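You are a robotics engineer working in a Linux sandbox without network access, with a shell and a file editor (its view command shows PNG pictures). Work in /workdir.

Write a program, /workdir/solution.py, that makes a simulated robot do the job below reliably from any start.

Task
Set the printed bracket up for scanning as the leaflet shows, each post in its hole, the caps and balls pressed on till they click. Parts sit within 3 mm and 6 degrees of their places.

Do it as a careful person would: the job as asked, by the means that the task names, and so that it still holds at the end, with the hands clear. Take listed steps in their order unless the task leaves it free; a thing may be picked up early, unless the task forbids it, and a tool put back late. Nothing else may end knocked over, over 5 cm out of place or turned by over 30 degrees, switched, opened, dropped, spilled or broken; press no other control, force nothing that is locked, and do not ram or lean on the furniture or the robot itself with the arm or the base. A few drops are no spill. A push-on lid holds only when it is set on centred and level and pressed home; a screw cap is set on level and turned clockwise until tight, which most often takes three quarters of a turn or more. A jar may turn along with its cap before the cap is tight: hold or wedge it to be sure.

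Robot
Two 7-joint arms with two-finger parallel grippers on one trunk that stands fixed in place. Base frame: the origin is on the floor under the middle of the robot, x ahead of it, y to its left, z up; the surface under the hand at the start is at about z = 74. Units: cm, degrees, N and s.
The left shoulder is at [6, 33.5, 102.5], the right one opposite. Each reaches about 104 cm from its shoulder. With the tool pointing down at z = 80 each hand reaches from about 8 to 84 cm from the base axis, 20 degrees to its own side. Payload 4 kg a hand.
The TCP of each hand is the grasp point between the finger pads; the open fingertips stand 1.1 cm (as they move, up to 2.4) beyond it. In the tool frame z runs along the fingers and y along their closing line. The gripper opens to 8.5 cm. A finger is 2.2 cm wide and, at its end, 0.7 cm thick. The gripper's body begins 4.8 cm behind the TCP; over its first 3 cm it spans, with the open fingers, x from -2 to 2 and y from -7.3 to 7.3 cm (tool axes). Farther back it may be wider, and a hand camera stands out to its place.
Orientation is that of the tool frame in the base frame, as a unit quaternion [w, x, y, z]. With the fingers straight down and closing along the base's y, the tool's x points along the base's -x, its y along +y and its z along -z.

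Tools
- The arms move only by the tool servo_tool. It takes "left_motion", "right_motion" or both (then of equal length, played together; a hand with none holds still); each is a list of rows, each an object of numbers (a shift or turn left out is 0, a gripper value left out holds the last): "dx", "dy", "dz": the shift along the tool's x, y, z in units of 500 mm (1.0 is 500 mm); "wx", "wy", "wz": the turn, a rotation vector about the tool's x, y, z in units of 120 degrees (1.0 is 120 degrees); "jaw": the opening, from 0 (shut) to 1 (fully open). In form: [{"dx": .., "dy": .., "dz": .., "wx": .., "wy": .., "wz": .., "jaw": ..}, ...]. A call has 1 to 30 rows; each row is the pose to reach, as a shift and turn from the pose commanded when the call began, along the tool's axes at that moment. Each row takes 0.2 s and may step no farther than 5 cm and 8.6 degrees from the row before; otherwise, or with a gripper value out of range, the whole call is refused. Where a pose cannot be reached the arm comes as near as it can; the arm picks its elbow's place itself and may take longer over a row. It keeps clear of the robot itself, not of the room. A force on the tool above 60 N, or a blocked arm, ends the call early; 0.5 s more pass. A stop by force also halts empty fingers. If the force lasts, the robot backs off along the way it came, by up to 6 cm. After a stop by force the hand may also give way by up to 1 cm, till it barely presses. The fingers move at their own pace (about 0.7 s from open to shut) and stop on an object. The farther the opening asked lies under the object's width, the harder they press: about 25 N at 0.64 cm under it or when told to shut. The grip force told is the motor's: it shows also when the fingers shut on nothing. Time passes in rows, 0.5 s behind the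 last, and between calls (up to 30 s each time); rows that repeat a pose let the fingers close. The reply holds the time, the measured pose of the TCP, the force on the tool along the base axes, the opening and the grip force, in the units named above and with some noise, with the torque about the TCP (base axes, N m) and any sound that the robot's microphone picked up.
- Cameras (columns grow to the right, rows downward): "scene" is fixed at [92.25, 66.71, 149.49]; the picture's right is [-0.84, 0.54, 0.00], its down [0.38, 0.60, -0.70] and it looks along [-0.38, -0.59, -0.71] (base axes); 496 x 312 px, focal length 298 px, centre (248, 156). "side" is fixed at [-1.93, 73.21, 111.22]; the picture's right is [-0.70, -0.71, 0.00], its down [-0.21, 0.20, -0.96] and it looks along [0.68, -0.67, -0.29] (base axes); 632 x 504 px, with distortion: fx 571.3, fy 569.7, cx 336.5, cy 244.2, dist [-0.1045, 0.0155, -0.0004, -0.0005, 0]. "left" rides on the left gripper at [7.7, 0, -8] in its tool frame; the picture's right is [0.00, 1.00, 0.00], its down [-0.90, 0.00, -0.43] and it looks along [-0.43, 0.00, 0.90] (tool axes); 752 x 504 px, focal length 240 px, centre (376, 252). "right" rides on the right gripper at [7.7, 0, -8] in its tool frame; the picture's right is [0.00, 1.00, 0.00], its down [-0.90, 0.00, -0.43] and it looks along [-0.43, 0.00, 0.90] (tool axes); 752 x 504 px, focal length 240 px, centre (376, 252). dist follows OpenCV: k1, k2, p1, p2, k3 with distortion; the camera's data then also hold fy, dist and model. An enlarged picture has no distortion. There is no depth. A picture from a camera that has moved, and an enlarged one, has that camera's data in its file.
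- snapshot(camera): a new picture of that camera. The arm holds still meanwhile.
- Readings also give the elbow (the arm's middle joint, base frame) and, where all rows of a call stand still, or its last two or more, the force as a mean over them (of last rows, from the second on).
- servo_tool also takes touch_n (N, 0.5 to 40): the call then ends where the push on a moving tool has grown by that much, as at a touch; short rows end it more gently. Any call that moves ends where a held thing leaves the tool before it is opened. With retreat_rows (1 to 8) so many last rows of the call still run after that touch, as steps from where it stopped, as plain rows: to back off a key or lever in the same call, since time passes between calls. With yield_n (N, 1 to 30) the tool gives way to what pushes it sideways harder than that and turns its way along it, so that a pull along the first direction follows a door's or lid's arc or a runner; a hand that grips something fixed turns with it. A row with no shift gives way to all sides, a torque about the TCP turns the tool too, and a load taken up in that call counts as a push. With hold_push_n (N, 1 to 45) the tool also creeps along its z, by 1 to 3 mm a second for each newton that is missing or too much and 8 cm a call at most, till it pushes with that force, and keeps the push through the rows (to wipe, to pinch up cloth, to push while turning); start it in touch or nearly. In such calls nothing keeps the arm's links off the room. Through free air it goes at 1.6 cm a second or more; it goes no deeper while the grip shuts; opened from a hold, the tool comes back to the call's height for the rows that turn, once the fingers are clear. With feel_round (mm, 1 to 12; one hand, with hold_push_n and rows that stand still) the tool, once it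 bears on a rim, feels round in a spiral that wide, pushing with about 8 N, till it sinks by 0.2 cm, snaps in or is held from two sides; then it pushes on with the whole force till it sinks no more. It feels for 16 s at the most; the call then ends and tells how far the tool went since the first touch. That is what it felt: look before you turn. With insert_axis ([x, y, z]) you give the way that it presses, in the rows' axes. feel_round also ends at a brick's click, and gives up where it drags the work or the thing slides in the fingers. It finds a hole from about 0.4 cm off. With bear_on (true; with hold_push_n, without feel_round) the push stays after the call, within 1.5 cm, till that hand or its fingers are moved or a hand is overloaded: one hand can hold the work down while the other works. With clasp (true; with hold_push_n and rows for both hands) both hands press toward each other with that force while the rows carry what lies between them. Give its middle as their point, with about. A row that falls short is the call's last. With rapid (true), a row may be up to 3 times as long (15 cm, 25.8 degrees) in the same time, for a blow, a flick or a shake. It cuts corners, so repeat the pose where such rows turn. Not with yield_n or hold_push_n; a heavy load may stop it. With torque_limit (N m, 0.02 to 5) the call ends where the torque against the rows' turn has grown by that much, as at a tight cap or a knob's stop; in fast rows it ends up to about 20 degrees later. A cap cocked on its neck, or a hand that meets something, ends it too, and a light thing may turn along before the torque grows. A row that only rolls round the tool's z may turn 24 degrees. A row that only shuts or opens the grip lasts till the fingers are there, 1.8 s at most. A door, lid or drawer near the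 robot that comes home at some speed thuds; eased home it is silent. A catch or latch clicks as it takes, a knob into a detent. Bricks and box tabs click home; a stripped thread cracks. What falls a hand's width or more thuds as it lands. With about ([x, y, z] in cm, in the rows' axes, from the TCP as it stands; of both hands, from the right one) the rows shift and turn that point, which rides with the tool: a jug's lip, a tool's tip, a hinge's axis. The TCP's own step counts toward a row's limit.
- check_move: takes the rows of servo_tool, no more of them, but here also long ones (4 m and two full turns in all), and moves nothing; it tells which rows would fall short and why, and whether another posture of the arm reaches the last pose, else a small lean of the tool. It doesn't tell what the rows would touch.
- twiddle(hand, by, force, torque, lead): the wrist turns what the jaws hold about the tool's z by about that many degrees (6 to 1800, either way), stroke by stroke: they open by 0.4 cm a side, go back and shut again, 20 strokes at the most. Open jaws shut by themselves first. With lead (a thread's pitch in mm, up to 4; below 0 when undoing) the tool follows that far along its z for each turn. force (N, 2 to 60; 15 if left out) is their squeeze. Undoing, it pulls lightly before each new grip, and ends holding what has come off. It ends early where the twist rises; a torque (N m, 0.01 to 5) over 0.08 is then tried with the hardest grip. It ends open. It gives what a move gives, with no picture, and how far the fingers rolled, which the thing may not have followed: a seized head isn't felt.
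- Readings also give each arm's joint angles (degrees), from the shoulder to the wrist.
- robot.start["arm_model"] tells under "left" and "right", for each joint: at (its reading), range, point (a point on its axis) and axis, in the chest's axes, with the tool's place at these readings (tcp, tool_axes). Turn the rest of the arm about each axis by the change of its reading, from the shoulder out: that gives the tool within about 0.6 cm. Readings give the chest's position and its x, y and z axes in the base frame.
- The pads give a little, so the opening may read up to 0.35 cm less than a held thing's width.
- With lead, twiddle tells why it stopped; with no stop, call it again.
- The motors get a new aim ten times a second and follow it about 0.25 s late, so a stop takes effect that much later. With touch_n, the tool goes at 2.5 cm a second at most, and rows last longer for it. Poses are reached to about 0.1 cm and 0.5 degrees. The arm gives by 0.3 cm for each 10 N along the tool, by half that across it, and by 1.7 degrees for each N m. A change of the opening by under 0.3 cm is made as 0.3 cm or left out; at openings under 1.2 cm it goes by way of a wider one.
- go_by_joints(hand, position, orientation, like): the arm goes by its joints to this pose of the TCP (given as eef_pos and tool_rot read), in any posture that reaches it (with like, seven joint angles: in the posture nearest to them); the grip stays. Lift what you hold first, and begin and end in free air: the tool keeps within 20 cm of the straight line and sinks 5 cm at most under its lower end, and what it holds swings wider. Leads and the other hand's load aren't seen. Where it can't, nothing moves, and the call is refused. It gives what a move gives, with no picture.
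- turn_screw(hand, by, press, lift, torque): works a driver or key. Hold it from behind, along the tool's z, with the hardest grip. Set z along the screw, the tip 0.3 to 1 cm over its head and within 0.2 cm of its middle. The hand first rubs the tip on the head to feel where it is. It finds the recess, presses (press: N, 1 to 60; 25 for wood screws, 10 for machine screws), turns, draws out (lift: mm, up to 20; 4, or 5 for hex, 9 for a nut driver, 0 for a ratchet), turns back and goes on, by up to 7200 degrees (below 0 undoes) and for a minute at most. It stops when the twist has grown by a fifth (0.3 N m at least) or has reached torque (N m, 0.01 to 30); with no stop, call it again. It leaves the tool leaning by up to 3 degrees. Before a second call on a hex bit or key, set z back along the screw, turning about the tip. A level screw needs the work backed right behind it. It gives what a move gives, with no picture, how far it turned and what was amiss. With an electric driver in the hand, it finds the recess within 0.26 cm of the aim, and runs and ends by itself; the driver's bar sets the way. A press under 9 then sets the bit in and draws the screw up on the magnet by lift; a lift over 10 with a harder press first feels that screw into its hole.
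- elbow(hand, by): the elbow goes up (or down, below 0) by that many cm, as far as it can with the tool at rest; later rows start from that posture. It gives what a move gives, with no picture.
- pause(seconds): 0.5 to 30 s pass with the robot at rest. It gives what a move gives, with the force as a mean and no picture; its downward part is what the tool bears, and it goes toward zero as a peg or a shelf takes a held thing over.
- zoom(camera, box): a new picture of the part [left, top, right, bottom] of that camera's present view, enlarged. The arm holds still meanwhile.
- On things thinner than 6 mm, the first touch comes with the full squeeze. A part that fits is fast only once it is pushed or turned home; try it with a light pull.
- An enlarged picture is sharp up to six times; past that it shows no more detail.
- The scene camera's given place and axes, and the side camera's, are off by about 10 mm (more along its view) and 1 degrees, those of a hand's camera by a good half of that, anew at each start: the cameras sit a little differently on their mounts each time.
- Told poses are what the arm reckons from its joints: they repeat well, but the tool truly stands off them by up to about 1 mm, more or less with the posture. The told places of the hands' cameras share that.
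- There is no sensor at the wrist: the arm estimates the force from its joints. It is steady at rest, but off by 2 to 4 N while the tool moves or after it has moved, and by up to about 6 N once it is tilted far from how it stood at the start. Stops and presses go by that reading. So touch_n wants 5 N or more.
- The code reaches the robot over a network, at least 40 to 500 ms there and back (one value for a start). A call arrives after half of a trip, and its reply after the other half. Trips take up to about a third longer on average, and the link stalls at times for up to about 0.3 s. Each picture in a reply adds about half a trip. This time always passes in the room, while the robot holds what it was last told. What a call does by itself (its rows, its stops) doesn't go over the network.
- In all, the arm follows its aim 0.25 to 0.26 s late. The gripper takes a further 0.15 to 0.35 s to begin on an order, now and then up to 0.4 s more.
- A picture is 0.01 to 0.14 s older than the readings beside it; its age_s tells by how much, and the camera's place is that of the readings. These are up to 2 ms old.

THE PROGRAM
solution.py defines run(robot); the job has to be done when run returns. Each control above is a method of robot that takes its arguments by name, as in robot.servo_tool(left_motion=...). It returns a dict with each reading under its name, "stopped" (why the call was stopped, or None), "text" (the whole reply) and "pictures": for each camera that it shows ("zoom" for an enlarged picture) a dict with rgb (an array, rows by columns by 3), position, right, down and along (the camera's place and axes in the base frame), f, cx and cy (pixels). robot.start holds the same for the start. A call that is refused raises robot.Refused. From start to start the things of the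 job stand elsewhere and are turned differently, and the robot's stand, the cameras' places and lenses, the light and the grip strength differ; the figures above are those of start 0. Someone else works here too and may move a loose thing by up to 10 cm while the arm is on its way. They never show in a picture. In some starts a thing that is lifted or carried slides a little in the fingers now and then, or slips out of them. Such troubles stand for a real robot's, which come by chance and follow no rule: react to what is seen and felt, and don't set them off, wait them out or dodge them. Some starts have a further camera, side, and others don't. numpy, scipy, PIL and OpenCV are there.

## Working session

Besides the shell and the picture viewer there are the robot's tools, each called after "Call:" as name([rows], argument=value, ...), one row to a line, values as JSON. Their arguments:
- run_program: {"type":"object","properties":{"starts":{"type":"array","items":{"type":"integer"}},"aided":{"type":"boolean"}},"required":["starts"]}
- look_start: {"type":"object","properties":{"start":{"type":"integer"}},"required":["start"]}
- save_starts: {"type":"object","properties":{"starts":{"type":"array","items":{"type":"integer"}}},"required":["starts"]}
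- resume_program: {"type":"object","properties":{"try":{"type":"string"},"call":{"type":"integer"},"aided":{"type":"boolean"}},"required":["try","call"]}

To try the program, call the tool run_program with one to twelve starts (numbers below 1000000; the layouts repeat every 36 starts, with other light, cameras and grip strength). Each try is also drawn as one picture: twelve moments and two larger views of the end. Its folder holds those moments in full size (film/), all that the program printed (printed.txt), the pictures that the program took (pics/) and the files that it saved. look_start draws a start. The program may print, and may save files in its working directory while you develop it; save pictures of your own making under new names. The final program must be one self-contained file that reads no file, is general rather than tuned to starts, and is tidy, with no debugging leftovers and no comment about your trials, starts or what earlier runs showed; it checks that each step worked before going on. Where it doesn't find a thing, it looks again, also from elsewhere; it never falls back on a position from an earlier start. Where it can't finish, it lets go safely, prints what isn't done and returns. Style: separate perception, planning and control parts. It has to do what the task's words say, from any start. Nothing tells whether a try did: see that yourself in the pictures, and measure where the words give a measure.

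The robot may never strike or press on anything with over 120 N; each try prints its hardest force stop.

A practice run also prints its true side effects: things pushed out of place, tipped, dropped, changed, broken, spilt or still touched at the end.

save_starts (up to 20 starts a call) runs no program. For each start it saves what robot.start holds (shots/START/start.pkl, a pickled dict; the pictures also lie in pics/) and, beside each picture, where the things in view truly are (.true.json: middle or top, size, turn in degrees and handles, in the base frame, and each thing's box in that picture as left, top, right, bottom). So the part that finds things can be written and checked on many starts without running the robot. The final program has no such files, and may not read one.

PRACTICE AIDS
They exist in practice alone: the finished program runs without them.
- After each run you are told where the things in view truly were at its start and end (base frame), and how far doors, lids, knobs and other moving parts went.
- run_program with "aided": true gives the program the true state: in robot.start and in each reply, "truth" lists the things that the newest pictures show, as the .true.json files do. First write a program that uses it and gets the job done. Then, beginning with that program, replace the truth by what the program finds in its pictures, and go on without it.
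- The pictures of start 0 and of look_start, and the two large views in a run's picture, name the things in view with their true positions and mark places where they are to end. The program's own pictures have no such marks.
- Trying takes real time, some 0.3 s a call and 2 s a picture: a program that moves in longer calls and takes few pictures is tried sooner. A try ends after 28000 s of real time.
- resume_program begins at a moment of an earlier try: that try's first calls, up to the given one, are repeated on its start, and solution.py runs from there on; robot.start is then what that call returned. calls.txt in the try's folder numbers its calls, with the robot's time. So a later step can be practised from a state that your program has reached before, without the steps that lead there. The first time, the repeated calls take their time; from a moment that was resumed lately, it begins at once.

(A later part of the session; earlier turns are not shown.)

```bash
cd /workdir && cat src/d_search.py
```

```text
def outline_contrast(kind, frame, shifts, views, masks):
    """For each shift of the frame, how much the kind's colours start at its outlines, and how many points tell."""
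    total, count = np.zeros((2, len(shifts)))
    for view, mask in zip(views, masks):
        scale = view.scale(apply(frame, kind.heart))
        edges = visible_edges(Thing(kind, frame), view, spacing=max(3.0, 0.07 * kind.radius * scale), border=-200)
        edges = edges[~np.isin(edges.materials, ('any', 'ring'))]
        if len(edges.points):
            pixels = view.project(apply(frame, edges.points) + shifts[:, None])
            weight = sample(mask, pixels) * np.where(edges.materials == kind.material, 1.0, 0.5)
            offset = max(1.5, scale * np.clip(0.05 * kind.radius, 0.2, 0.45))
            total += np.sum(weight * contrast(view, edges, pixels, offset), axis=1)
            count += weight.sum(1)
    return total, count + 6


def outline_score(thing, views, masks):
    total, count = outline_contrast(thing.kind, thing.frame, np.zeros((1, 3)), views, masks)
    return max(total[0] / count[0], 0.0)


def grid_about(span, step):
    """Level shifts up to a span, which may differ along x and y."""
    ticks = [np.arange(-n, n + 1) * step for n in np.round(np.ones(2) * span / step)]
    return np.stack(np.meshgrid(*ticks, [0.0]), -1).reshape(-1, 3)


def best_nearby(thing, span, yaws, views, masks):
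    """The thing at the level shift and the turn about its heart that the views bear out best."""
    shifts = grid_about(span, np.clip(thing.kind.radius / 16, 0.2, 0.7))
    options = []
    for yaw in yaws:
        turned = pose(thing.centre, turn(Z, yaw)) @ shifted(thing.frame, -thing.centre)
        total, count = outline_contrast(thing.kind, turned, shifts, views, masks)
        evidence = total - 0.15 * count
        options.append((evidence.max(), shifted(turned, shifts[evidence.argmax()])))
    return Thing(thing.kind, max(options, key=lambda option: option[0])[1])


def share_seen(material, points, views, masks):
    """For a grid of points, the summed likeness to the material and the number of views that show each."""
    votes, count = np.zeros((2,) + points.shape[:2], np.float32)
    for view, mask in zip(views, masks):
        pixels = view.project(points)
        shown = sample(mask, pixels)
        votes += shown * sample(view.likeness(material), pixels)
        count += shown
    return votes, count


def table_grid(area, step):
    return np.stack(np.meshgrid(*[np.arange(a, b, step) for a, b in np.transpose(area)], [TABLE_Z]), -1)[:, :, 0]


def find_table(views):
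    """The lowest and the highest corner of the table top, less a narrow border."""
    grid = table_grid([(-10, -110), (140, 110)], 0.5)
    votes, count = share_seen('table', grid, views, [view.open_area([]) for view in views])
    evidence = cv2.boxFilter((votes - 0.5 * count) / (count + 0.1), -1, tuple(int(n) for n in TABLE_SIZE / 0.5))
    middle = grid.reshape(-1, 3)[evidence.argmax(), :2]
    return middle + np.array([[-1], [1]]) * (TABLE_SIZE / 2 - 1.5)


def blur(image, width):
    return cv2.GaussianBlur(image, (0, 0), width)


def yaws_of(kind, tilt):
    if kind is LEAFLET:
        return np.arange(-15, 16, 3)
    period = kind.period if tilt % 180 == 0 else 360
    return np.arange(0, period or 1, 6 if kind.radius > 5 else 20)


def settle(thing, views, blockers):
    """Fit a thing that rests on a level top."""
    may_turn = thing.kind.period > 0 or 20 < thing.tilt < 160
    scale = max(view.scale(thing.centre) for view in views)
    reaches = [reach for reach in (16, 10) if reach < 0.7 * scale] + [6, 4, 2.5, 2]
    return fit(thing, views, np.eye(3), [0.5, 0.5, 0.03, 0, 0, 6 * may_turn], blockers, reaches)


def face_stripe(plate, views):
    """The plate, turned round if its stripe shows on the other side."""
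    def stripe_seen(frame):
        band = [[(x, y, 0) for x in np.linspace(-9, 9, 19)] for y in np.linspace(-9.7, -7.3, 9)]
        return sum(sample(view.likeness('amber') * view.open_area([]), view.project(apply(frame, band))).max(0).sum()
                   for view in views)
    return Thing(PLATE, max(plate.frame, plate.frame @ pose(rotation=turn(Z, 180)), key=stripe_seen))


class World:
    """What is known of the table: the things that stand loose on it, and the parts already seated."""

    def __init__(self, loose=(), seated=(), table=WITHIN_TABLE):
        self.loose = list(loose)
        self.seated = list(seated)
        self.table = table
        self.carried = None   # the kind of the part that a hand holds

    def without(self, thing):
        """The world less one loose thing; without the plate, what is seated on it stays where it was."""
        loose = [other for other in self.loose if other is not thing]
        if thing.kind is PLATE:
            return World(loose + self.seated_things(), [], self.table)
        return World(loose, self.seated, self.table)

    def all_of(self, kind):
        return [thing for thing in self.loose if thing.kind is kind]

    @property
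    def plate(self):
        return next(iter(self.all_of(PLATE)), None)

    def seated_things(self):
        return [Thing(seat.kind, seat.frame(self.plate)) for seat in self.seated if self.plate]

    def things(self):
        return self.loose + self.seated_things()

    def missing(self, kind):
        due = 1 if kind in SURROUNDINGS else sum(seat.kind is kind and seat not in self.seated for seat in SEATS)
        return due - len(self.all_of(kind)) - (kind is self.carried)

    def floor(self, points):
        """The height of the table, plate or rack under each point."""
        height = np.full(points.shape[:-1], TABLE_Z)
        for block in self.loose:
            if block.kind.holes:
                extent = block.kind.corners.max(0)
                inside = np.all(np.abs(apply(inverse(block.frame), points)[..., :2]) < extent[:2], axis=-1)
                height[inside] = apply(block.frame, extent)[2]
        return height

    def masks(self, kind, views, racks=False):
        """For each view, where no known thing could be taken for this kind; racks count only if asked."""
        alike = [thing for thing in self.things() if thing.kind is LEAFLET or (thing.kind is DRUM and kind is BALL)
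                 or (thing.kind.material == kind.material and (racks or kind.holes or not thing.kind.holes))]
        return [view.open_area(alike) * (kind is LEAFLET or view.over(self.table)) for view in views]

    def seeds(self, kind, tilt, views, masks):
        """Frames at which the views agree on a patch of the kind's material, each with how far it may be off."""
        resting = kind.resting(tilt)
        if kind is LEAFLET:
            return [(shifted(resting, (86, 0, TABLE_Z)), np.array([10, 26]))]
        size = np.linalg.norm(apply(resting, kind.corners)[:, :2], axis=1).max() / 2
        step = np.clip(size / 4, 0.3, 1.0)
        floor = table_grid(self.table, step)
        if kind in PARTS:
            floor[..., 2] = self.floor(floor)
        votes, count = share_seen(kind.material, floor + apply(resting, kind.heart), views, masks)
        share = votes / (count + 0.3)
        patch = blur(share, size / step) - 0.6 * blur(share, 2.5 * size / step)
        peaks = (patch == cv2.dilate(patch, np.ones((7, 7)))) & (patch > 0.03)
        order = np.argsort(-patch[peaks])[:self.missing(kind) + (2 if size > 2 else 5)]
        seeds = [(shifted(resting, point), 0.6 + 0.8 * size) for point in floor[peaks][order]]
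        return seeds

    def hole_seeds(self, kind, views, masks):
        """Frames of a pegged part in the holes over which the views show its material."""
        blocks = [block for block in self.loose if block.kind.holes]
        feet = np.array([apply(block.frame, hole) - PEG_LENGTH * Z for block in blocks for hole in block.kind.holes])
        if not len(feet):
            return []
        votes, count = share_seen(kind.material, feet[None] + kind.heart, views, masks)
        share = votes[0] / (count[0] + 0.3)
        return [(pose(feet[i]), 0.2) for i in np.argsort(-share)[:10] if share[i] > 0.3]

    def candidates(self, kind, tilt, views):
        """Things of this kind that the views may show at this tilt, each with a merit from 0 to 1."""
        masks = self.masks(kind, views)
        found = []
        seeds = self.seeds(kind, tilt, views, self.masks(kind, views, racks=True))
        if kind.has_peg and tilt == 0:
            seeds += self.hole_seeds(kind, views, masks)
        for frame, span in seeds:
            thing = Thing(kind, frame)
            around = thing.centre + grid_about(span, np.min(span) / 2)
            worth = [min(view.scale(thing.centre), 15) * sample(mask, view.project(around)[None]).mean() ** 2
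                     for view, mask in zip(views, masks)]
            chosen = [i for i in np.argsort(worth)[::-1][:8 if kind is LEAFLET else 4] if worth[i] > 0.2]
            some, their_masks = [views[i] for i in chosen], [masks[i] for i in chosen]
            thing = best_nearby(thing, span, yaws_of(kind, tilt), some, their_masks)
            if outline_score(thing, some, their_masks) > 0.1:
                found.append(self.appraise(face_stripe(thing, some) if kind is PLATE else thing, some, their_masks))
        return found

    def appraise(self, thing, views, masks):
        """Fit a thing to the views; its merit joins how well colours and edges bear it out."""
        thing, support = settle(thing, views, self.things())
        return np.sqrt(outline_score(thing, views, masks) * support), thing

    def search(self, views, kinds=SURROUNDINGS + PARTS):
        """Look in the views for every thing of these kinds whose place is not known."""
        for kind in kinds:
            found = []
            for tilt in kind.tilts:
                if len(apart([item for item in found if item[0] > SURE])) < self.missing(kind):
                    found += self.candidates(kind, tilt, views)
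            self.loose += apart([item for item in found if item[0] > LIKELY + 0.1])[:max(self.missing(kind), 0)]

    def refind(self, thing, view):
        """Bring a loose thing's pose up to date from a view; forget it and return False if it is gone."""
        others = self.without(thing)
        masks = others.masks(thing.kind, [view])
        yaws = np.arange(0, 360, 15) if thing.kind is BALL and thing.tilt > 20 else [0]
        starts = [thing, best_nearby(thing, 0.8, yaws, [view], masks)]
        merit, seen = max((others.appraise(start, [view], masks) for start in starts), key=lambda item: item[0])
        if merit > LIKELY:
            thing.frame = seen.frame
        else:
            self.loose.remove(thing)
        return merit > LIKELY

    def update(self, view, target):
        """Check the target and every loose thing that a wide view shows well; search for those that have moved."""
        for thing in list(self.loose):
            others = [other for other in self.things() if not other.kind.holes
                      and np.linalg.norm(other.centre - view.eye) < np.linalg.norm(thing.centre - view.eye)]
            shown = sample(view.open_area(others), view.project(thing.skin)[None]).mean()
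            if thing is target:
                self.refind(thing, view)
            elif thing.kind is not LEAFLET and shown > 0.85 and view.scale(thing.centre) > 7:
                if outline_score(thing, [view], self.without(thing).masks(thing.kind, [view])) < 0.15:
                    self.refind(thing, view)
        self.search([view])


SURE, LIKELY = 0.6, 0.35


def apart(found):
    """The things among (merit, thing) pairs that overlap no better one, the best first."""
    kept = []
    for _, thing in sorted(found, key=lambda item: -item[0]):
        if all(np.linalg.norm((thing.centre - other.centre)[:2]) > 0.7 * thing.kind.radius for other in kept):
            kept.append(thing)
    return kept


def sight_holes(view, plate):
    """The plate's holes that a view shows and their places in the picture, found with a rough camera pose."""
    mask = view.open_area([])
    seen = best_nearby(plate, 4.2, (-3, 0, 3), [view], [mask])
    seen, _ = fit(seen, [view], np.eye(3), [1, 1, 1, 0, 0, 2], reaches=(10, 7, 5, 3))
    seen, support = fit(seen, [view], np.eye(3), [0.5, 0.5, 0.5, 1, 1, 1], reaches=(3, 2, 2))
    pixels = view.project(apply(seen.frame, HOLES))
    shown = (sample(mask, pixels[None])[0] > 0.9) & (support > 0.7)
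    return np.array(HOLES)[shown], pixels[shown]


def remount(views, mount):
    for view in views:
        view.frame = view.tool @ mount


def calibrate(views, told):
    """From one hand's views, two of them over the plate: the camera's true mount and the plate, or None."""
    guesses = []
    for depth in (0, -1.6, 1.6):
        mount = told @ pose(depth * Z)
        remount(views, mount)
        guesses += [(*found, mount) for view in views[:2] for found in World().candidates(PLATE, 0, [view])]
    if not guesses:
        return None
    _, plate, rough = max(guesses, key=lambda guess: guess[0])
    remount(views, rough)
    sightings = [(view, *sight_holes(view, plate)) for view in views]
    sightings = [sighting for sighting in sightings if len(sighting[1]) >= 10]
    spread = np.array([1.0] * 3 + [0.8] * 3 + [2, 2, 0.03, 0.05, 0.05, 3])

    def unpack(values):
        return rough @ nudge(values[:6] * spread[:6]), plate.frame @ nudge(values[6:] * spread[6:])

    def misses(values):
        mount, frame = unpack(values)
        rows = [values]
        for view, holes, pixels in sightings:
            as_seen = apply(view.frame @ inverse(view.tool @ mount) @ frame, holes)
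            rows.append((view.project(as_seen) - pixels).ravel() / (0.1 * view.scale(plate.centre)))
        return np.concatenate(rows)

    solution = least_squares(misses, np.zeros(12), loss='soft_l1')
    if len(sightings) < 3 or np.std(solution.fun[12:]) > 1:
        return None
    mount, frame = unpack(solution.x)
    remount(views, mount)
    return mount, Thing(PLATE, frame)


def find_in_hand(held, view):
    """Fit a held part, which may have slid or turned in the plane of the pads; None if it doesn't show."""
    kind, axes = held.kind, view.tool[:3, :3]
    pivot = apply(view.tool, (0, 0, fingertip(kind.width) - 1.1))
    shifts = grid_about(1.5, 0.15)[:, [0, 2, 1]] @ axes.T
    mask = view.open_area([])
    starts = []
    for angle in range(-24, 25, 6):
        turned = pose(pivot, turn(axes[:, 1], angle)) @ shifted(held.frame, -pivot)
        scores = np.divide(*outline_contrast(kind, turned, shifts, [view], [mask])) - 0.03 * np.linalg.norm(shifts, axis=1)
        starts.append((scores.max() - 0.002 * abs(angle), shifted(turned, shifts[scores.argmax()])))
    slid = max(starts, key=lambda item: item[0])[1]
    fits = [fit(Thing(kind, frame), [view], axes, spread, reaches=(20, 14, 9, 6, 4, 2.5, 2))
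            for frame, spread in ((held.frame, [0.1, 0.1, 0.1, 1, 2, 2]), (slid, [0.3, 0.1, 0.3, 1, 6, 3]))]
    thing, support = fits[1] if fits[1][1] > fits[0][1] + 0.05 else fits[0]
    return thing if support > 0.3 else None


def find_plate_nearby(world, view, held=()):
    """Fit the plate in a close view; None if it is not about where it was."""
    seen, support = fit(world.plate, [view], np.eye(3), [0.3, 0.3, 0.1, 0.1, 0.1, 0.5], [*held, *world.seated_things()],
                        reaches=(20, 12, 7, 4, 2.5, 2))
    return seen if support > 0.45 else None
```

```bash
cd /workdir && cat src/e_plan.py
```

```text
# =============================================================================
# Planning
# =============================================================================

class Kinematics:
    """One arm's joints, solved with the third joint (the elbow's swing) held still."""

    def __init__(self, model, chest):
        self.at = np.array(model['at'], float)
        self.limits = np.array(model['range'], float)
        self.points = apply(chest, model['point'])
        self.axes = unit(np.array(model['axis']) @ chest[:3, :3].T)
        self.tool = chest @ pose(model['tcp'], Rotation.from_matrix(np.array(model['tool_axes']).T).as_matrix())
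        self.shoulder = self.points[1]
        self.wrist_in_tool = apply(inverse(self.tool), self.points[5])
        roll, bend = turn(self.axes[4], -self.at[4]), turn(self.axes[5], -self.at[5])
        self.straight_wrist = roll @ bend @ turn(self.axes[6], -self.at[6]) @ self.tool[:3, :3]
        hinge = roll @ self.axes[5]
        self.wrist_basis = np.stack([np.cross(hinge, self.axes[4]), hinge, self.axes[4]], 1)
        self.last_sign = np.sign(roll @ bend @ self.axes[6] @ self.axes[4])

    def _upper_arm(self, q):
        frame = pose(np.zeros((len(q), 3)))
        points, axes = [], []
        for j in range(4):
            points.append(frame[:, :3, :3] @ self.points[j] + frame[:, :3, 3])
            axes.append(frame[:, :3, :3] @ self.axes[j])
            r = turn(self.axes[j], q[:, j] - self.at[j])
            frame = frame @ pose(self.points[j] - r @ self.points[j], r)
        wrist = frame[:, :3, :3] @ self.points[5] + frame[:, :3, 3]
        return frame[:, :3, :3], wrist, points, axes

    def solve(self, tools, swing_angle):
        """Joint angles for an array of tool poses, and each one's margin to the limits in degrees."""
        tools = np.reshape(tools, (-1, 4, 4))
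        goal = tools[:, :3, :3] @ self.wrist_in_tool + tools[:, :3, 3]
        q = np.tile([0.0, 45.0, swing_angle, 60.0, 0, 0, 0], (len(goal), 1))
        for _ in range(14):
            rotation, wrist, points, axes = self._upper_arm(q)
            jacobian = np.stack([np.cross(axes[j], wrist - points[j]) for j in (0, 1, 3)], 2)
            transposed = np.swapaxes(jacobian, 1, 2)
            step = np.linalg.solve(transposed @ jacobian + np.eye(3), transposed @ (goal - wrist)[..., None])[..., 0]
            q[:, [0, 1, 3]] += np.clip(np.degrees(step), -25, 25)
            q[:, 3] = np.maximum(q[:, 3], self.limits[3, 0])
        rotation, wrist, _, _ = self._upper_arm(q)
        m = np.swapaxes(rotation, 1, 2) @ tools[:, :3, :3] @ self.straight_wrist.T
        m = self.wrist_basis.T @ m @ self.wrist_basis
        q[:, 4] = np.degrees(np.arctan2(m[:, 1, 2], m[:, 0, 2]))
        q[:, 5] = np.degrees(np.arccos(np.clip(m[:, 2, 2], -1, 1)))
        q[:, 6] = self.last_sign * np.degrees(np.arctan2(m[:, 2, 1], -m[:, 2, 0]))
        margin = np.minimum(q - self.limits[:, 0], self.limits[:, 1] - q).min(1)
        margin = np.minimum(margin, q[:, 5] - 10)
        return q, np.where(np.linalg.norm(goal - wrist, axis=1) < 0.2, margin, -99.0)

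    def drawn_in(self, tool, reach=67.0):
        """The pose, moved level toward the shoulder until the wrist is within easy reach."""
        wrist = apply(tool, self.wrist_in_tool) - self.shoulder
        excess = np.linalg.norm(wrist[:2]) - np.sqrt(reach ** 2 - wrist[2] ** 2)
        return shifted(tool, -unit(wrist * [1, 1, 0]) * max(excess, 0))


PITCHES = (0, 10, -10, 20, -20, 30, -30, 38, -38, 45, -45, 52, -52)
HAND_BOUNDS = np.array([(15.0, -72.0, TABLE_Z + 0.1), (100.0, 74.0, 200.0)])
RELEASE_SPARE = 0.9
HIGH = 102.0
SWEEP = np.array([0, 1.5, 3, 5.5, 9])[:, None] * Z


def hand_boxes(opening):
    """The hand as boxes; its body is given more room than the fingers."""
    return np.concatenate([finger_boxes(opening), BODY_BOXES + np.array([-0.5, 0.5])[:, None]])


def box_corners(boxes):
    return np.where(np.indices((2, 2, 2)).reshape(3, -1).T, boxes[:, None, 1], boxes[:, None, 0]).reshape(-1, 3)


def clearance(tools, boxes, points, enough=2.0):
    """How near the boxes come to the points at any of these poses; 0 if they leave the room over the table."""
    corners, least = box_corners(boxes), enough
    low, high = corners.min(0) - enough, corners.max(0) + enough
    for tool in tools:
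        placed = apply(tool, corners)
        if np.any(placed < HAND_BOUNDS[0]) or np.any(placed > HAND_BOUNDS[1]):
            return 0.0
        local = apply(inverse(tool), points)
        local = local[np.all((local > low) & (local < high), axis=1), None]
        gaps = np.maximum(np.maximum(boxes[:, 0] - local, local - boxes[:, 1]), 0)
        least = np.linalg.norm(gaps, axis=2).min(initial=least)
    return least


def obstacle_points(things):
    return np.concatenate([thing.skin for thing in things])


def grasps(thing, floor):
    """Tool poses from which the fingers can close on the thing."""
    kind = thing.kind
    standing = abs(thing.frame[2, 2]) > 0.9
    if standing and kind is not STRAP:
        yaws = np.arange(0, 360, 15)
    else:
        yaws = heading(thing.frame[:3, 0 if standing else 2]) + np.array([0, 180])
    tip = fingertip(kind.width)
    tip_corners = np.array([(-1.1, 0, tip), (1.1, 0, tip)])
    tools = []
    for axes in tool_axes(*np.meshgrid(yaws, PITCHES)).reshape(-1, 3, 3):
        for grip in kind.grips:
            tool = pose(apply(thing.frame, grip) - (tip - 1.1) * axes[:, 2], axes)
            lowest = apply(inverse(thing.frame) @ tool, tip_corners)[:, 2].min()
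            tool = shifted(tool, max(kind.finger_floor - lowest, 0) * thing.frame[:3, 2])
            tools.append(shifted(tool, max(floor + 0.28 - apply(tool, tip_corners)[:, 2].min(), 0) * Z))
    return np.array(tools)


def alike_frames(kind, frame):
    """The frames in which a part stands just as it does in this one."""
    return frame @ pose(rotation=turn(Z, np.arange(0, 360, kind.period or 15)))


def nearest_alike(kind, goal, frame):
    """The frame that is alike to the goal and turned least from the given one."""
    spin = heading((goal[:3, :3].T @ swing(frame[:3, 2], goal[:3, 2]) @ frame[:3, 0]))
    return goal @ pose(rotation=turn(Z, kind.period * np.round(spin / kind.period) if kind.period else spin))


def difference(kind, a, b):
    """The distance and the angle between two frames of a part, leaving out turns that do not show."""
    b = nearest_alike(kind, b, a)
    return np.linalg.norm(apply(a, kind.heart) - apply(b, kind.heart)), np.linalg.norm(to_rotvec(a[:3, :3].T @ b[:3, :3]))


def follow_thing(tool, thing, before):
    """The tool pose that stands to the thing as this one stood to its earlier frame."""
    return nearest_alike(thing.kind, thing.frame, before) @ inverse(before) @ tool


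def centred(kind, in_hand):
    """A part's frame in the tool's once the pads have pushed it to the middle and squared it."""
    grip = min((apply(in_hand, point) for point in kind.grips), key=np.linalg.norm)
    if kind is not BALL:
        long_axis = in_hand[:3, 0 if kind is STRAP else 2]
        in_hand = pose(grip, swing(long_axis, long_axis * [1, 0, 1])) @ shifted(in_hand, -grip)
    return shifted(in_hand, -grip[1] * Y)


@dataclass
class Transfer:
    """How one hand takes a thing to a goal, or to a stopover on the table."""
    thing: Thing
    side: str
    grasp: np.ndarray
    opening: float
    cost: float
    stopover: np.ndarray = None


class Planner:
    """Chooses hands, grasps and paths that the arms can reach without touching anything."""

    def __init__(self, readings):
        chest = pose(readings['chest position'], np.array(readings['chest axes']).T)
        self.arms = {side: Kinematics(readings['arm_model'][side], chest) for side in SIDES}
        self.readings = readings

    def pose_costs(self, side, tools):
        """Lower for poses that are upright and well within the joints' ranges; infinite out of reach."""
        joints, margin = self.arms[side].solve(tools, 0)
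        margin = np.minimum(margin, self.arms[side].solve(shifted(tools, 8 * Z), 0)[1])
        across = np.maximum(-SIDES[side] * tools[:, 1, 3] - 15, 0)
        roll = np.abs(joints[:, 6] - self.readings[f'{side}_joint angles'][6])
        cost = ((angle_between(tools[:, :3, 2], -Z) / 30) ** 2 + (np.maximum(35 - margin, 0) / 20) ** 2
                + across / 8 + roll / 500)
        return np.where((margin > 8) & (across < 18), cost, np.inf)

    @staticmethod
    def crowding(tool, opening, points):
        """Lower where the hand has more room on its way straight down to the pose; infinite if it has none."""
        boxes = hand_boxes(opening)
        in_reach = points[points[:, 2] > apply(tool, box_corners(boxes))[:, 2].min() - 0.22]
        room = clearance(shifted(np.tile(tool, (len(SWEEP), 1, 1)), SWEEP), boxes, in_reach, 1.2)
        return 3 * (1.2 - room) ** 2 if room > 0.2 else np.inf

    def placing(self, side, kind, in_hand, goals, points):
        """The cost and the index of the best among the goal frames for a part held like this."""
        tools = goals @ inverse(in_hand)
        costs, best = self.pose_costs(side, tools), (np.inf, None)
        for i in np.argsort(costs):
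            if costs[i] >= best[0] - 0.1:
                break
            cost = costs[i] + self.crowding(tools[i], kind.width + RELEASE_SPARE, points)
            if cost < best[0]:
                best = (cost, i)
        return best

    def transfer(self, thing, goals, world, sides=SIDES):
        """The best way to take a thing to one of the goal frames in one go, or None."""
        kind = thing.kind
        points = obstacle_points(world.without(thing).things())
        tools = grasps(thing, world.floor(thing.centre[None])[0])
        costs = {side: self.pose_costs(side, tools) for side in sides}
        best, bound, placings = None, np.inf, {}
        for cost, side, i in sorted((cost, side, i) for side in sides for i, cost in enumerate(costs[side])):
            if cost >= bound - 0.1:
                break
            in_hand = inverse(tools[i]) @ thing.frame
            hold = (side, *in_hand[:3, 0 if kind.period else 2:].round(1).ravel())
            if hold not in placings:
                placings[hold] = self.placing(side, kind, in_hand, goals, points)[0]
            for spare, penalty in ((1.8, 0.0), (0.9, 1.0)):
                total = cost + placings[hold] + penalty
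                if total < bound:
                    total += self.crowding(tools[i], kind.width + spare, points)
                if total < bound:
                    best, bound = Transfer(thing, side, tools[i], kind.width + spare, total), total
        return best

    @staticmethod
    def free_spots(kind, points):
        """Places on the table in front of the robot with room round them, the best first."""
        spots = np.stack(np.meshgrid(np.arange(36, 67, 3.0), np.arange(-42, 43, 3.0)), -1).reshape(-1, 2)
        room = KDTree(points[:, :2]).query(spots)[0] - kind.radius
        cost = (np.maximum(9 - room, 0) ** 2 + np.abs(spots[:, 1]) + 0.5 * np.abs(spots[:, 0] - 50))
        return [(*spots[i], TABLE_Z) for i in np.argsort(cost) if room[i] > 1.5]

    def staging(self, thing, goals, world):
        """A transfer to a stopover on the table from which the thing can go on to the goals, or None."""
        kind = thing.kind
        others = world.without(thing)
        tried = []
        for spot in self.free_spots(kind, obstacle_points(others.things())):
            if len(tried) < 8 and all(np.linalg.norm(np.subtract(spot, old)) > 10 for old in tried):
                tried.append(spot)
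                for tilt in kind.tilts[:2]:
                    frames = pose(spot, turn(Z, np.arange(0, 360, 30 if tilt or kind.period else 360))) @ kind.resting(tilt)
                    onward = [self.transfer(Thing(kind, frame), goals, others) for frame in frames]
                    good = [alike_frames(kind, frame) for frame, way in zip(frames, onward) if way and way.cost < 6]
                    way = self.transfer(thing, np.concatenate(good), world) if good else None
                    if way:
                        way.stopover = np.concatenate(good)
                        return way
        return None

    def way_to_seat(self, seat, world):
        """The best transfer that brings a part to the seat or nearer to it, or None."""
        goals = alike_frames(seat.kind, seat.frame(world.plate))
        things = world.all_of(seat.kind)
        direct = [way for thing in things if (way := self.transfer(thing, goals, world))]
        if direct:
            return min(direct, key=lambda way: way.cost)
        return next((way for thing in things if (way := self.staging(thing, goals, world))), None)

    def route(self, side, start, goal, swing_angle, boxes, points):
        """Poses up, across and down from start to goal that the arm can follow, or None."""
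        arm = self.arms[side]
        depth = max(-(box_corners(boxes) @ end[2, :3]).min() for end in (start, goal))
        lowest = TABLE_Z + 7 + depth if np.linalg.norm((start - goal)[:2, 3]) > 5 else 0
        for lift in (0, 2.5, 5, 8, 12, 16, 21):
            height = max(min(start[2, 3], goal[2, 3]), lowest) + lift
            first, last = (at_height(end, max(end[2, 3], height)) for end in (start, goal))
            middle = (first[:3, 3] + last[:3, 3]) / 2
            outward = (middle - arm.shoulder) * [1, 1, 0]
            inner = middle - unit(outward) * max(np.linalg.norm(outward) - 48, 0)
            for stops in ([], [pose(inner, first[:3, :3]), pose(inner, last[:3, :3])]):
                for winding in (0, -360, 360):
                    corners = [first, *stops, last]
                    across = np.concatenate([blend(a, b, winding * (i == len(stops) // 2))
                                             for i, (a, b) in enumerate(zip(corners, corners[1:]))])
                    joints, margin = arm.solve(np.concatenate([[first], across]), swing_angle)
                    if margin[1:].min() > min(3, margin[0]) - 0.1 > -50 and np.abs(np.diff(joints, axis=0)).max() < 45:
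                        if clearance(across, boxes, points) > 1.3:
                            return np.concatenate([blend(start, first), across, blend(last, goal)])
                        break
        return None


def at_height(frame, height):
    return shifted(frame, (height - frame[2, 3]) * Z)


def blend(start, goal, winding=0, step=3.0):
    """Poses from start to goal that ease in and out; the turn about the vertical is made by itself."""
    yaw, last_yaw = heading(start[:3, 1]), heading(goal[:3, 1])
    spin = wrap(last_yaw - yaw) + winding
    lean = turn(Z, -yaw) @ start[:3, :3]
    tip = to_rotvec(lean.T @ turn(Z, -last_yaw) @ goal[:3, :3])
    shift = goal[:3, 3] - start[:3, 3]
    count = int(max(np.linalg.norm(shift) / step, np.hypot(spin, np.linalg.norm(tip)) / 5.2)) + 1
    share = np.arange(1, count + 1) / count
    share = (share ** 2 * (3 - 2 * share))[:, None]
    return pose(start[:3, 3] + share * shift, turn(Z, yaw + spin * share[:, 0]) @ lean @ from_rotvec(share * tip))
```

```bash
cd /workdir && cat src/f_control.py src/g_job.py
```

```text
# =============================================================================
# Control
# =============================================================================

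GIVE = 0.08   # how far the arm gives for each newton


class Setback(Exception):
    """A step did not work out; the job may try again."""


class Hand:
    """One arm with its gripper and camera."""

    def __init__(self, robot, side, readings, planner):
        self.robot, self.side, self.readings, self.planner = robot, side, readings, planner
        picture = robot.start['pictures'][side]
        axes = Rotation.from_matrix(np.stack([picture[name] for name in ('right', 'down', 'along')], 1))
        self.mount = inverse(self.tool) @ pose(picture['position'], axes.as_matrix())
        self.table_colour = np.median(picture['rgb'][100:290, 200:550].reshape(-1, 3), axis=0)
        self.first_view = self._view(picture)
        self.load = None       # the held part, with its frame in the tool's
        self.clicked = False   # whether a click was heard since the fingers last shut

    @property
    def tool(self):
        w, x, y, z = self.readings[f'{self.side}_tool_rot']
        return pose(self.readings[f'{self.side}_eef_pos'], Rotation.from_quat([x, y, z, w]).as_matrix())

    @property
    def opening(self):
        return self.readings[f'{self.side}_width']

    @property
    def joints(self):
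        return np.array(self.readings[f'{self.side}_joint angles'])

    @property
    def held(self):
        return Thing(self.load.kind, self.tool @ self.load.frame)

    def _view(self, picture):
        return View(picture, self.tool, self.opening, self.mount, self.table_colour)

    def look(self):
        view = self._view(self.robot.snapshot(camera=self.side)['pictures'][self.side])
        if self.load:
            view.hand.append(self.held)
        return view

    def look_at(self, points, border):
        """An enlarged view of the points with a border of so many cm round them."""
        wide = self.first_view
        as_first = apply(wide.frame @ inverse(self.tool @ self.mount), points)
        pixels = np.clip(wide.project(as_first), 0, wide.size)
        low, high = pixels.min(0), pixels.max(0)
        share = np.max((high - low + 2 * border * wide.scale(as_first.mean(0))) / wide.size)
        size = np.clip(share, 1 / 6, 0.99) * wide.size
        corner = np.clip((low + high - size) / 2, 0.1, wide.size - size - 0.1)
        reply = self.robot.zoom(camera=self.side, box=[*corner.tolist(), *(corner + size).tolist()])
        return self._view(reply['pictures']['zoom'])

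    def follow(self, poses, opening=None, aim=None, **options):
        """Play the poses as rows; aim is the commanded pose if a load holds the tool off it. Returns the last reply."""
        while True:
            steps = inverse(self.tool if aim is None else aim) @ np.asarray(poses[:30])
            turns = to_rotvec(steps[:, :3, :3])
            count = max(np.argmax(np.append(np.linalg.norm(turns, axis=1) > 165, True)), 1)
            rows = [dict(zip(('dx', 'dy', 'dz', 'wx', 'wy', 'wz'), map(float, [*step[:3, 3] / 50, *spin / 120])))
                    for step, spin in zip(steps[:count], turns)]
            if opening is not None:
                rows[0]['jaw'] = float(np.clip(opening / JAW_SPAN, 0, 1))
            reply = self.robot.servo_tool(**{f'{self.side}_motion': rows}, **options)
            self.readings.update(reply)
            self.clicked |= any(sound in reply['text'].partition('heard:')[2] for sound in ('snap', 'click'))
            poses, opening, aim = poses[count:], None, None
            if reply['stopped'] or not len(poses):
                return reply

    def move(self, goal, opening=None, step=2.0, **options):
        """Go straight to a pose nearby."""
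        return self.follow([*blend(self.tool, goal, step=step), goal], opening, **options)

    def rise(self, height):
        return self.move(shifted(self.tool, height * Z), step=1.5)

    def push(self, goal, force):
        """Go slowly straight down through a pose until that force is met, and take the force off again."""
        heights = np.arange(self.tool[2, 3] - goal[2, 3], -0.5 - force * GIVE, -0.2)[1:31]
        rows = [shifted(goal, height * Z) for height in heights]
        if not self.follow(rows, touch_n=force)['stopped']:
            self.follow([*blend(rows[-1], at_height(goal, self.tool[2, 3]), step=1.0)], aim=rows[-1])

    def feel_way_in(self):
        down = self.tool[:3, :3].T @ -Z
        return self.follow([self.tool] * 3, hold_push_n=14, feel_round=3, insert_axis=down.tolist())

    def set_jaws(self, opening):
        return self.follow([self.tool] * 4, opening)

    def grip(self, thing):
        """Shut the fingers on a thing that stands between them."""
        self.set_jaws(0)
        self.clicked = False
        self.load = Thing(thing.kind, centred(thing.kind, inverse(self.tool) @ thing.frame))
        self.check_load()

    def release(self):
        self.set_jaws(self.load.kind.width + RELEASE_SPARE)
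        self.load = None

    def is_at(self, goal):
        miss = inverse(goal) @ self.tool
        return np.linalg.norm(miss[:3, 3]) < 0.6 and np.linalg.norm(to_rotvec(miss[:3, :3])) < 2.5

    def check_load(self):
        """Raise a setback if the fingers no longer hold their part."""
        if self.load and self.opening < self.load.kind.width - 0.5:
            name, self.load = self.load.kind.name, None
            raise Setback(f'the {name} is not in the fingers')

    def travel(self, goal, points, opening=None):
        """Go to a pose over whatever stands in between."""
        boxes = hand_boxes(max(self.opening, opening or 0))
        if self.load:
            corners = apply(self.load.frame, self.load.kind.corners)
            boxes = np.concatenate([boxes, [[corners.min(0), corners.max(0)]]])
        path = self.planner.route(self.side, self.tool, goal, self.joints[2], boxes, points)
        if path is not None:
            self.follow([*path, goal], opening)
            self.check_load()
        if not self.is_at(goal):
            self._travel_by_joints(goal, opening)

    def _travel_by_joints(self, goal, opening):
        """Change the arm's posture high over the table on the way to the goal."""
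        arm = self.planner.arms[self.side]
        self.move(arm.drawn_in(at_height(self.tool, HIGH)), opening)
        above = arm.drawn_in(at_height(goal, HIGH))
        x, y, z, w = Rotation.from_matrix(above[:3, :3]).as_quat().tolist()
        self.readings.update(self.robot.go_by_joints(hand=self.side, position=above[:3, 3].tolist(),
                                                     orientation=[w, x, y, z], like=arm.solve(above, 0)[0][0].tolist()))
        self.check_load()
        self.move(at_height(goal, max(goal[2, 3], TABLE_Z + 20)))
        self.move(goal)
        self.check_load()
        if not self.is_at(goal):
            raise Setback(f'the {self.side} hand did not reach its goal')


# =============================================================================
# The job
# =============================================================================

HOVER = 7.0
TOUCH = 8.0
ATTEMPTS = 4


class Job:
    """Finds the parts and seats them one by one."""

    def __init__(self, robot):
        readings = dict(robot.start)
        self.planner = Planner(readings)
        self.hands = {side: Hand(robot, side, readings, self.planner) for side in SIDES}
        self.world = World()
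        self.troubles = (Setback, robot.Refused)

    # ---- getting about

    def go(self, hand, goal, opening=None):
        """Take a hand to a pose, with the other one out of its way."""
        for other in self.hands.values():
            if other is not hand:
                self.park(other)
        hand.travel(goal, obstacle_points(self.world.things()), opening)

    def park(self, hand):
        place = np.array([38.0, 52.0 * SIDES[hand.side], HIGH])
        if np.linalg.norm(hand.tool[:3, 3] - place) > 3:
            tools = pose(place, tool_axes(np.arange(0, 360, 15)))
            wrist = self.planner.arms[hand.side].solve(tools, 0)[0][:, 6]
            goal = tools[np.argmin(np.abs(wrist - np.clip(hand.joints[6], -110, 110)))]
            hand.travel(goal, obstacle_points(self.world.things()))

    # ---- finding things

    def look_from(self, hand, x, y, yaw, height=98.0):
        tool = self.planner.arms[hand.side].drawn_in(pose((min(x, 70), y, height), tool_axes(yaw)))
        self.go(hand, tool, JAW_SPAN)
        return hand.look()

    def find_roughly(self, kind, views):
        """Find a large thing in views whose cameras are not calibrated yet."""
        found = [item for view in views for item in self.world.candidates(kind, 0, [view]) if item[0] > LIKELY]
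        self.world.loose += apart(found)[:1]

    def survey(self):
        """Calibrate both cameras on the plate and find everything on the table."""
        views = [hand.first_view for hand in self.hands.values()]
        for kind in (LEAFLET, PLATE):
            self.find_roughly(kind, views)
        if not self.world.plate:
            raise Setback('the plate is not in sight')
        views = []
        for hand in self.hands.values():
            views += self.survey_side(hand)
        self.world = World([self.world.plate], table=find_table(views))
        self.world.search(views)

    def survey_side(self, hand):
        out = SIDES[hand.side]
        x, y, _ = self.world.plate.centre
        stations = [(x - 3, y + 3 * out, 0), (x + 3, y + 2 * out, 90 * out), (x + 1, y + 12 * out, 180),
                    (70, 38 * out, 180), (58, 33 * out, 90 * out)]
        views = [self.look_from(hand, *station) for station in stations] + [hand.first_view]
        result = calibrate(views, hand.mount)
        if not result:
            raise Setback(f'the {hand.side} camera could not be calibrated')
        hand.mount, plate = result
        self.world.plate.frame = plate.frame
        return views

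    def check_surroundings(self, hand, target=None):
        """Bring what is known up to date from a wide view of this hand."""
        self.world.carried = hand.load and hand.load.kind
        self.world.update(hand.look(), target)

    def seek(self, kind):
        """Look over the table, from more and more places, until a thing of this kind is found."""
        views = []
        for x, y, yaw in LOOKOUTS:
            if self.world.all_of(kind):
                return
            views.append(self.look_from(self.hands['left' if y > 0 else 'right'], x, y, yaw))
            self.world.search(views[-1:])
        self.world.search(views)
        if not self.world.all_of(kind):
            raise Setback(f'no {kind.name} is in sight')

    # ---- taking a part

    def approach(self, seat):
        """Hover over a part for the seat until a look from there bears the plan out."""
        for _ in range(6):
            self.seek(PLATE)
            self.seek(seat.kind)
            way = self.planner.way_to_seat(seat, self.world)
            if not way:
                for thing in self.world.all_of(seat.kind):
                    x, y, _ = thing.centre
                    self.world.refind(thing, self.look_from(self.hands['left' if y > 0 else 'right'], x, y, 180 * (x > 60)))
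                raise Setback(f'there is no way to take a {seat.kind.name}')
            hand, thing, planned = self.hands[way.side], way.thing, way.thing.frame
            self.go(hand, shifted(way.grasp, HOVER * Z), way.opening)
            self.check_surroundings(hand, thing)
            if thing in self.world.loose and self.world.refind(thing, hand.look_at(thing.skin, 1.5)):
                shift, angle = difference(thing.kind, planned, thing.frame)
                way.grasp = follow_thing(way.grasp, thing, planned)
                points = obstacle_points(self.world.without(thing).things())
                if shift < 1 and angle < 10 and self.planner.crowding(way.grasp, way.opening, points) < np.inf:
                    return way
        raise Setback(f'the {seat.kind.name} does not stay where it was seen')

    def pick(self, way):
        hand, thing, planned = self.hands[way.side], way.thing, way.thing.frame
        hand.move(shifted(way.grasp, (HOVER - 1.5) * Z))
        if hand.move(way.grasp, touch_n=TOUCH)['stopped']:
            raise Setback(f'the hand met something over the {thing.kind.name}')
        if not self.world.refind(thing, hand.look_at(thing.skin, 1.5)) or difference(thing.kind, planned, thing.frame)[0] > 0.4:
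            raise Setback(f'the {thing.kind.name} is not between the fingers')
        self.world.loose.remove(thing)
        hand.grip(thing)
        hand.rise(3.0)
        hand.check_load()
        return hand

    # ---- putting a part down

    def tool_for(self, hand, goals):
        """The best pose of the tool for bringing its part to one of the goal frames."""
        points = obstacle_points(self.world.things())
        _, best = self.planner.placing(hand.side, hand.load.kind, hand.load.frame, goals, points)
        if best is None:
            raise Setback(f'the {hand.load.kind.name} cannot be put in place as it is held')
        return goals[best] @ inverse(hand.load.frame)

    def sight_load(self, hand, also=()):
        """Bring the held part's pose in the hand up to date from a close view that also shows these points."""
        view = hand.look_at(np.array([*hand.held.skin, *also]), 2.5)
        held = find_in_hand(hand.held, view)
        if not held:
            raise Setback(f'the {hand.load.kind.name} does not show in the fingers')
        hand.load.frame = inverse(hand.tool) @ held.frame
        return view

    def set_down(self, hand, goals):
        """Put the held part on the table, in one of the goal frames."""
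        self.go(hand, shifted(self.tool_for(hand, goals), 3 * Z))
        self.check_surroundings(hand)
        goal = self.tool_for(hand, goals)
        hand.move(shifted(goal, 3 * Z))
        hand.push(goal, TOUCH)
        self.world.loose.append(hand.held)
        hand.release()
        hand.rise(HOVER)

    def sight_seat(self, hand, seat):
        """From one close view of the held part and its seat: the pose of the tool that would seat it."""
        view = self.sight_load(hand, apply(seat.frame(self.world.plate), seat.kind.corners))
        plate = find_plate_nearby(self.world, view, [hand.held])
        if not plate:
            raise Setback('the plate is not where it was')
        return nearest_alike(seat.kind, seat.frame(plate), hand.held.frame) @ inverse(hand.load.frame)

    def line_up(self, hand, seat):
        """Hold the part straight over its seat; returns the pose of the tool that would seat it."""
        above = (seat.kind.entry + 2.0) * Z
        for _ in range(4):
            self.seek(PLATE)
            goal = self.tool_for(hand, alike_frames(seat.kind, seat.frame(self.world.plate)))
            self.go(hand, shifted(goal, above))
            self.check_surroundings(hand, self.world.plate)
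            if self.world.plate and np.linalg.norm(seat.frame(self.world.plate)[:2, 3] - hand.held.frame[:2, 3]) < 1.5:
                goal = self.sight_seat(hand, seat)
                if hand.is_at(shifted(goal, above)):
                    return goal
        raise Setback(f'the {seat.kind.name} does not stay lined up')

    def insert(self, hand, seat):
        """Bring the part down into its seat; it stays in the fingers."""
        kind = seat.kind
        goal = self.line_up(hand, seat)
        hand.move(shifted(goal, (kind.entry + 0.3) * Z), step=1.0)
        hand.push(goal, 14)
        if hand.tool[2, 3] > goal[2, 3] + (0.6 if kind.clicks else 0.3):
            hand.feel_way_in()
        for force in (36, 46) if kind.clicks else ():
            if not hand.clicked:
                hand.push(goal, force)
        if hand.clicked:
            return
        goal = self.sight_seat(hand, seat)
        miss = hand.held.frame[:3, 3] - (goal @ hand.load.frame)[:3, 3]
        if np.linalg.norm(miss[:2]) > 0.3 or miss[2] > 0.6:
            raise Setback(f'the {kind.name} did not go into its seat')

    def place(self, seat):
        hand = next((hand for hand in self.hands.values() if hand.load), None)
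        while not hand:
            way = self.approach(seat)
            hand = self.pick(way)
            if way.stopover is not None:
                self.set_down(hand, way.stopover)
                hand = None
        self.insert(hand, seat)
        hand.release()
        hand.rise(HOVER)
        self.world.seated.append(seat)
        hand.look_at(apply(seat.frame(self.world.plate), seat.kind.corners), 2.5)

    def back_off(self):
        """After a setback, lift a low hand clear and see how things stand."""
        for hand in self.hands.values():
            if hand.tool[2, 3] < HIGH - 3:
                if not hand.load and hand.opening < 1:
                    hand.set_jaws(1.5)
                hand.move(at_height(hand.tool, min(hand.tool[2, 3] + HOVER, TABLE_Z + 20)))
                self.check_surroundings(hand)

    def work(self):
        self.survey()
        for seat in SEATS:
            for attempt in range(ATTEMPTS):
                try:
                    self.place(seat)
                    break
                except self.troubles as trouble:
                    print(f'{seat.kind.name}: {trouble}')
                    self.back_off()
            else:
                return
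        for hand in self.hands.values():
            self.park(hand)


LOOKOUTS = [(55, 25, 0), (55, -25, 0), (62, -25, 180), (62, 25, 180)]
```

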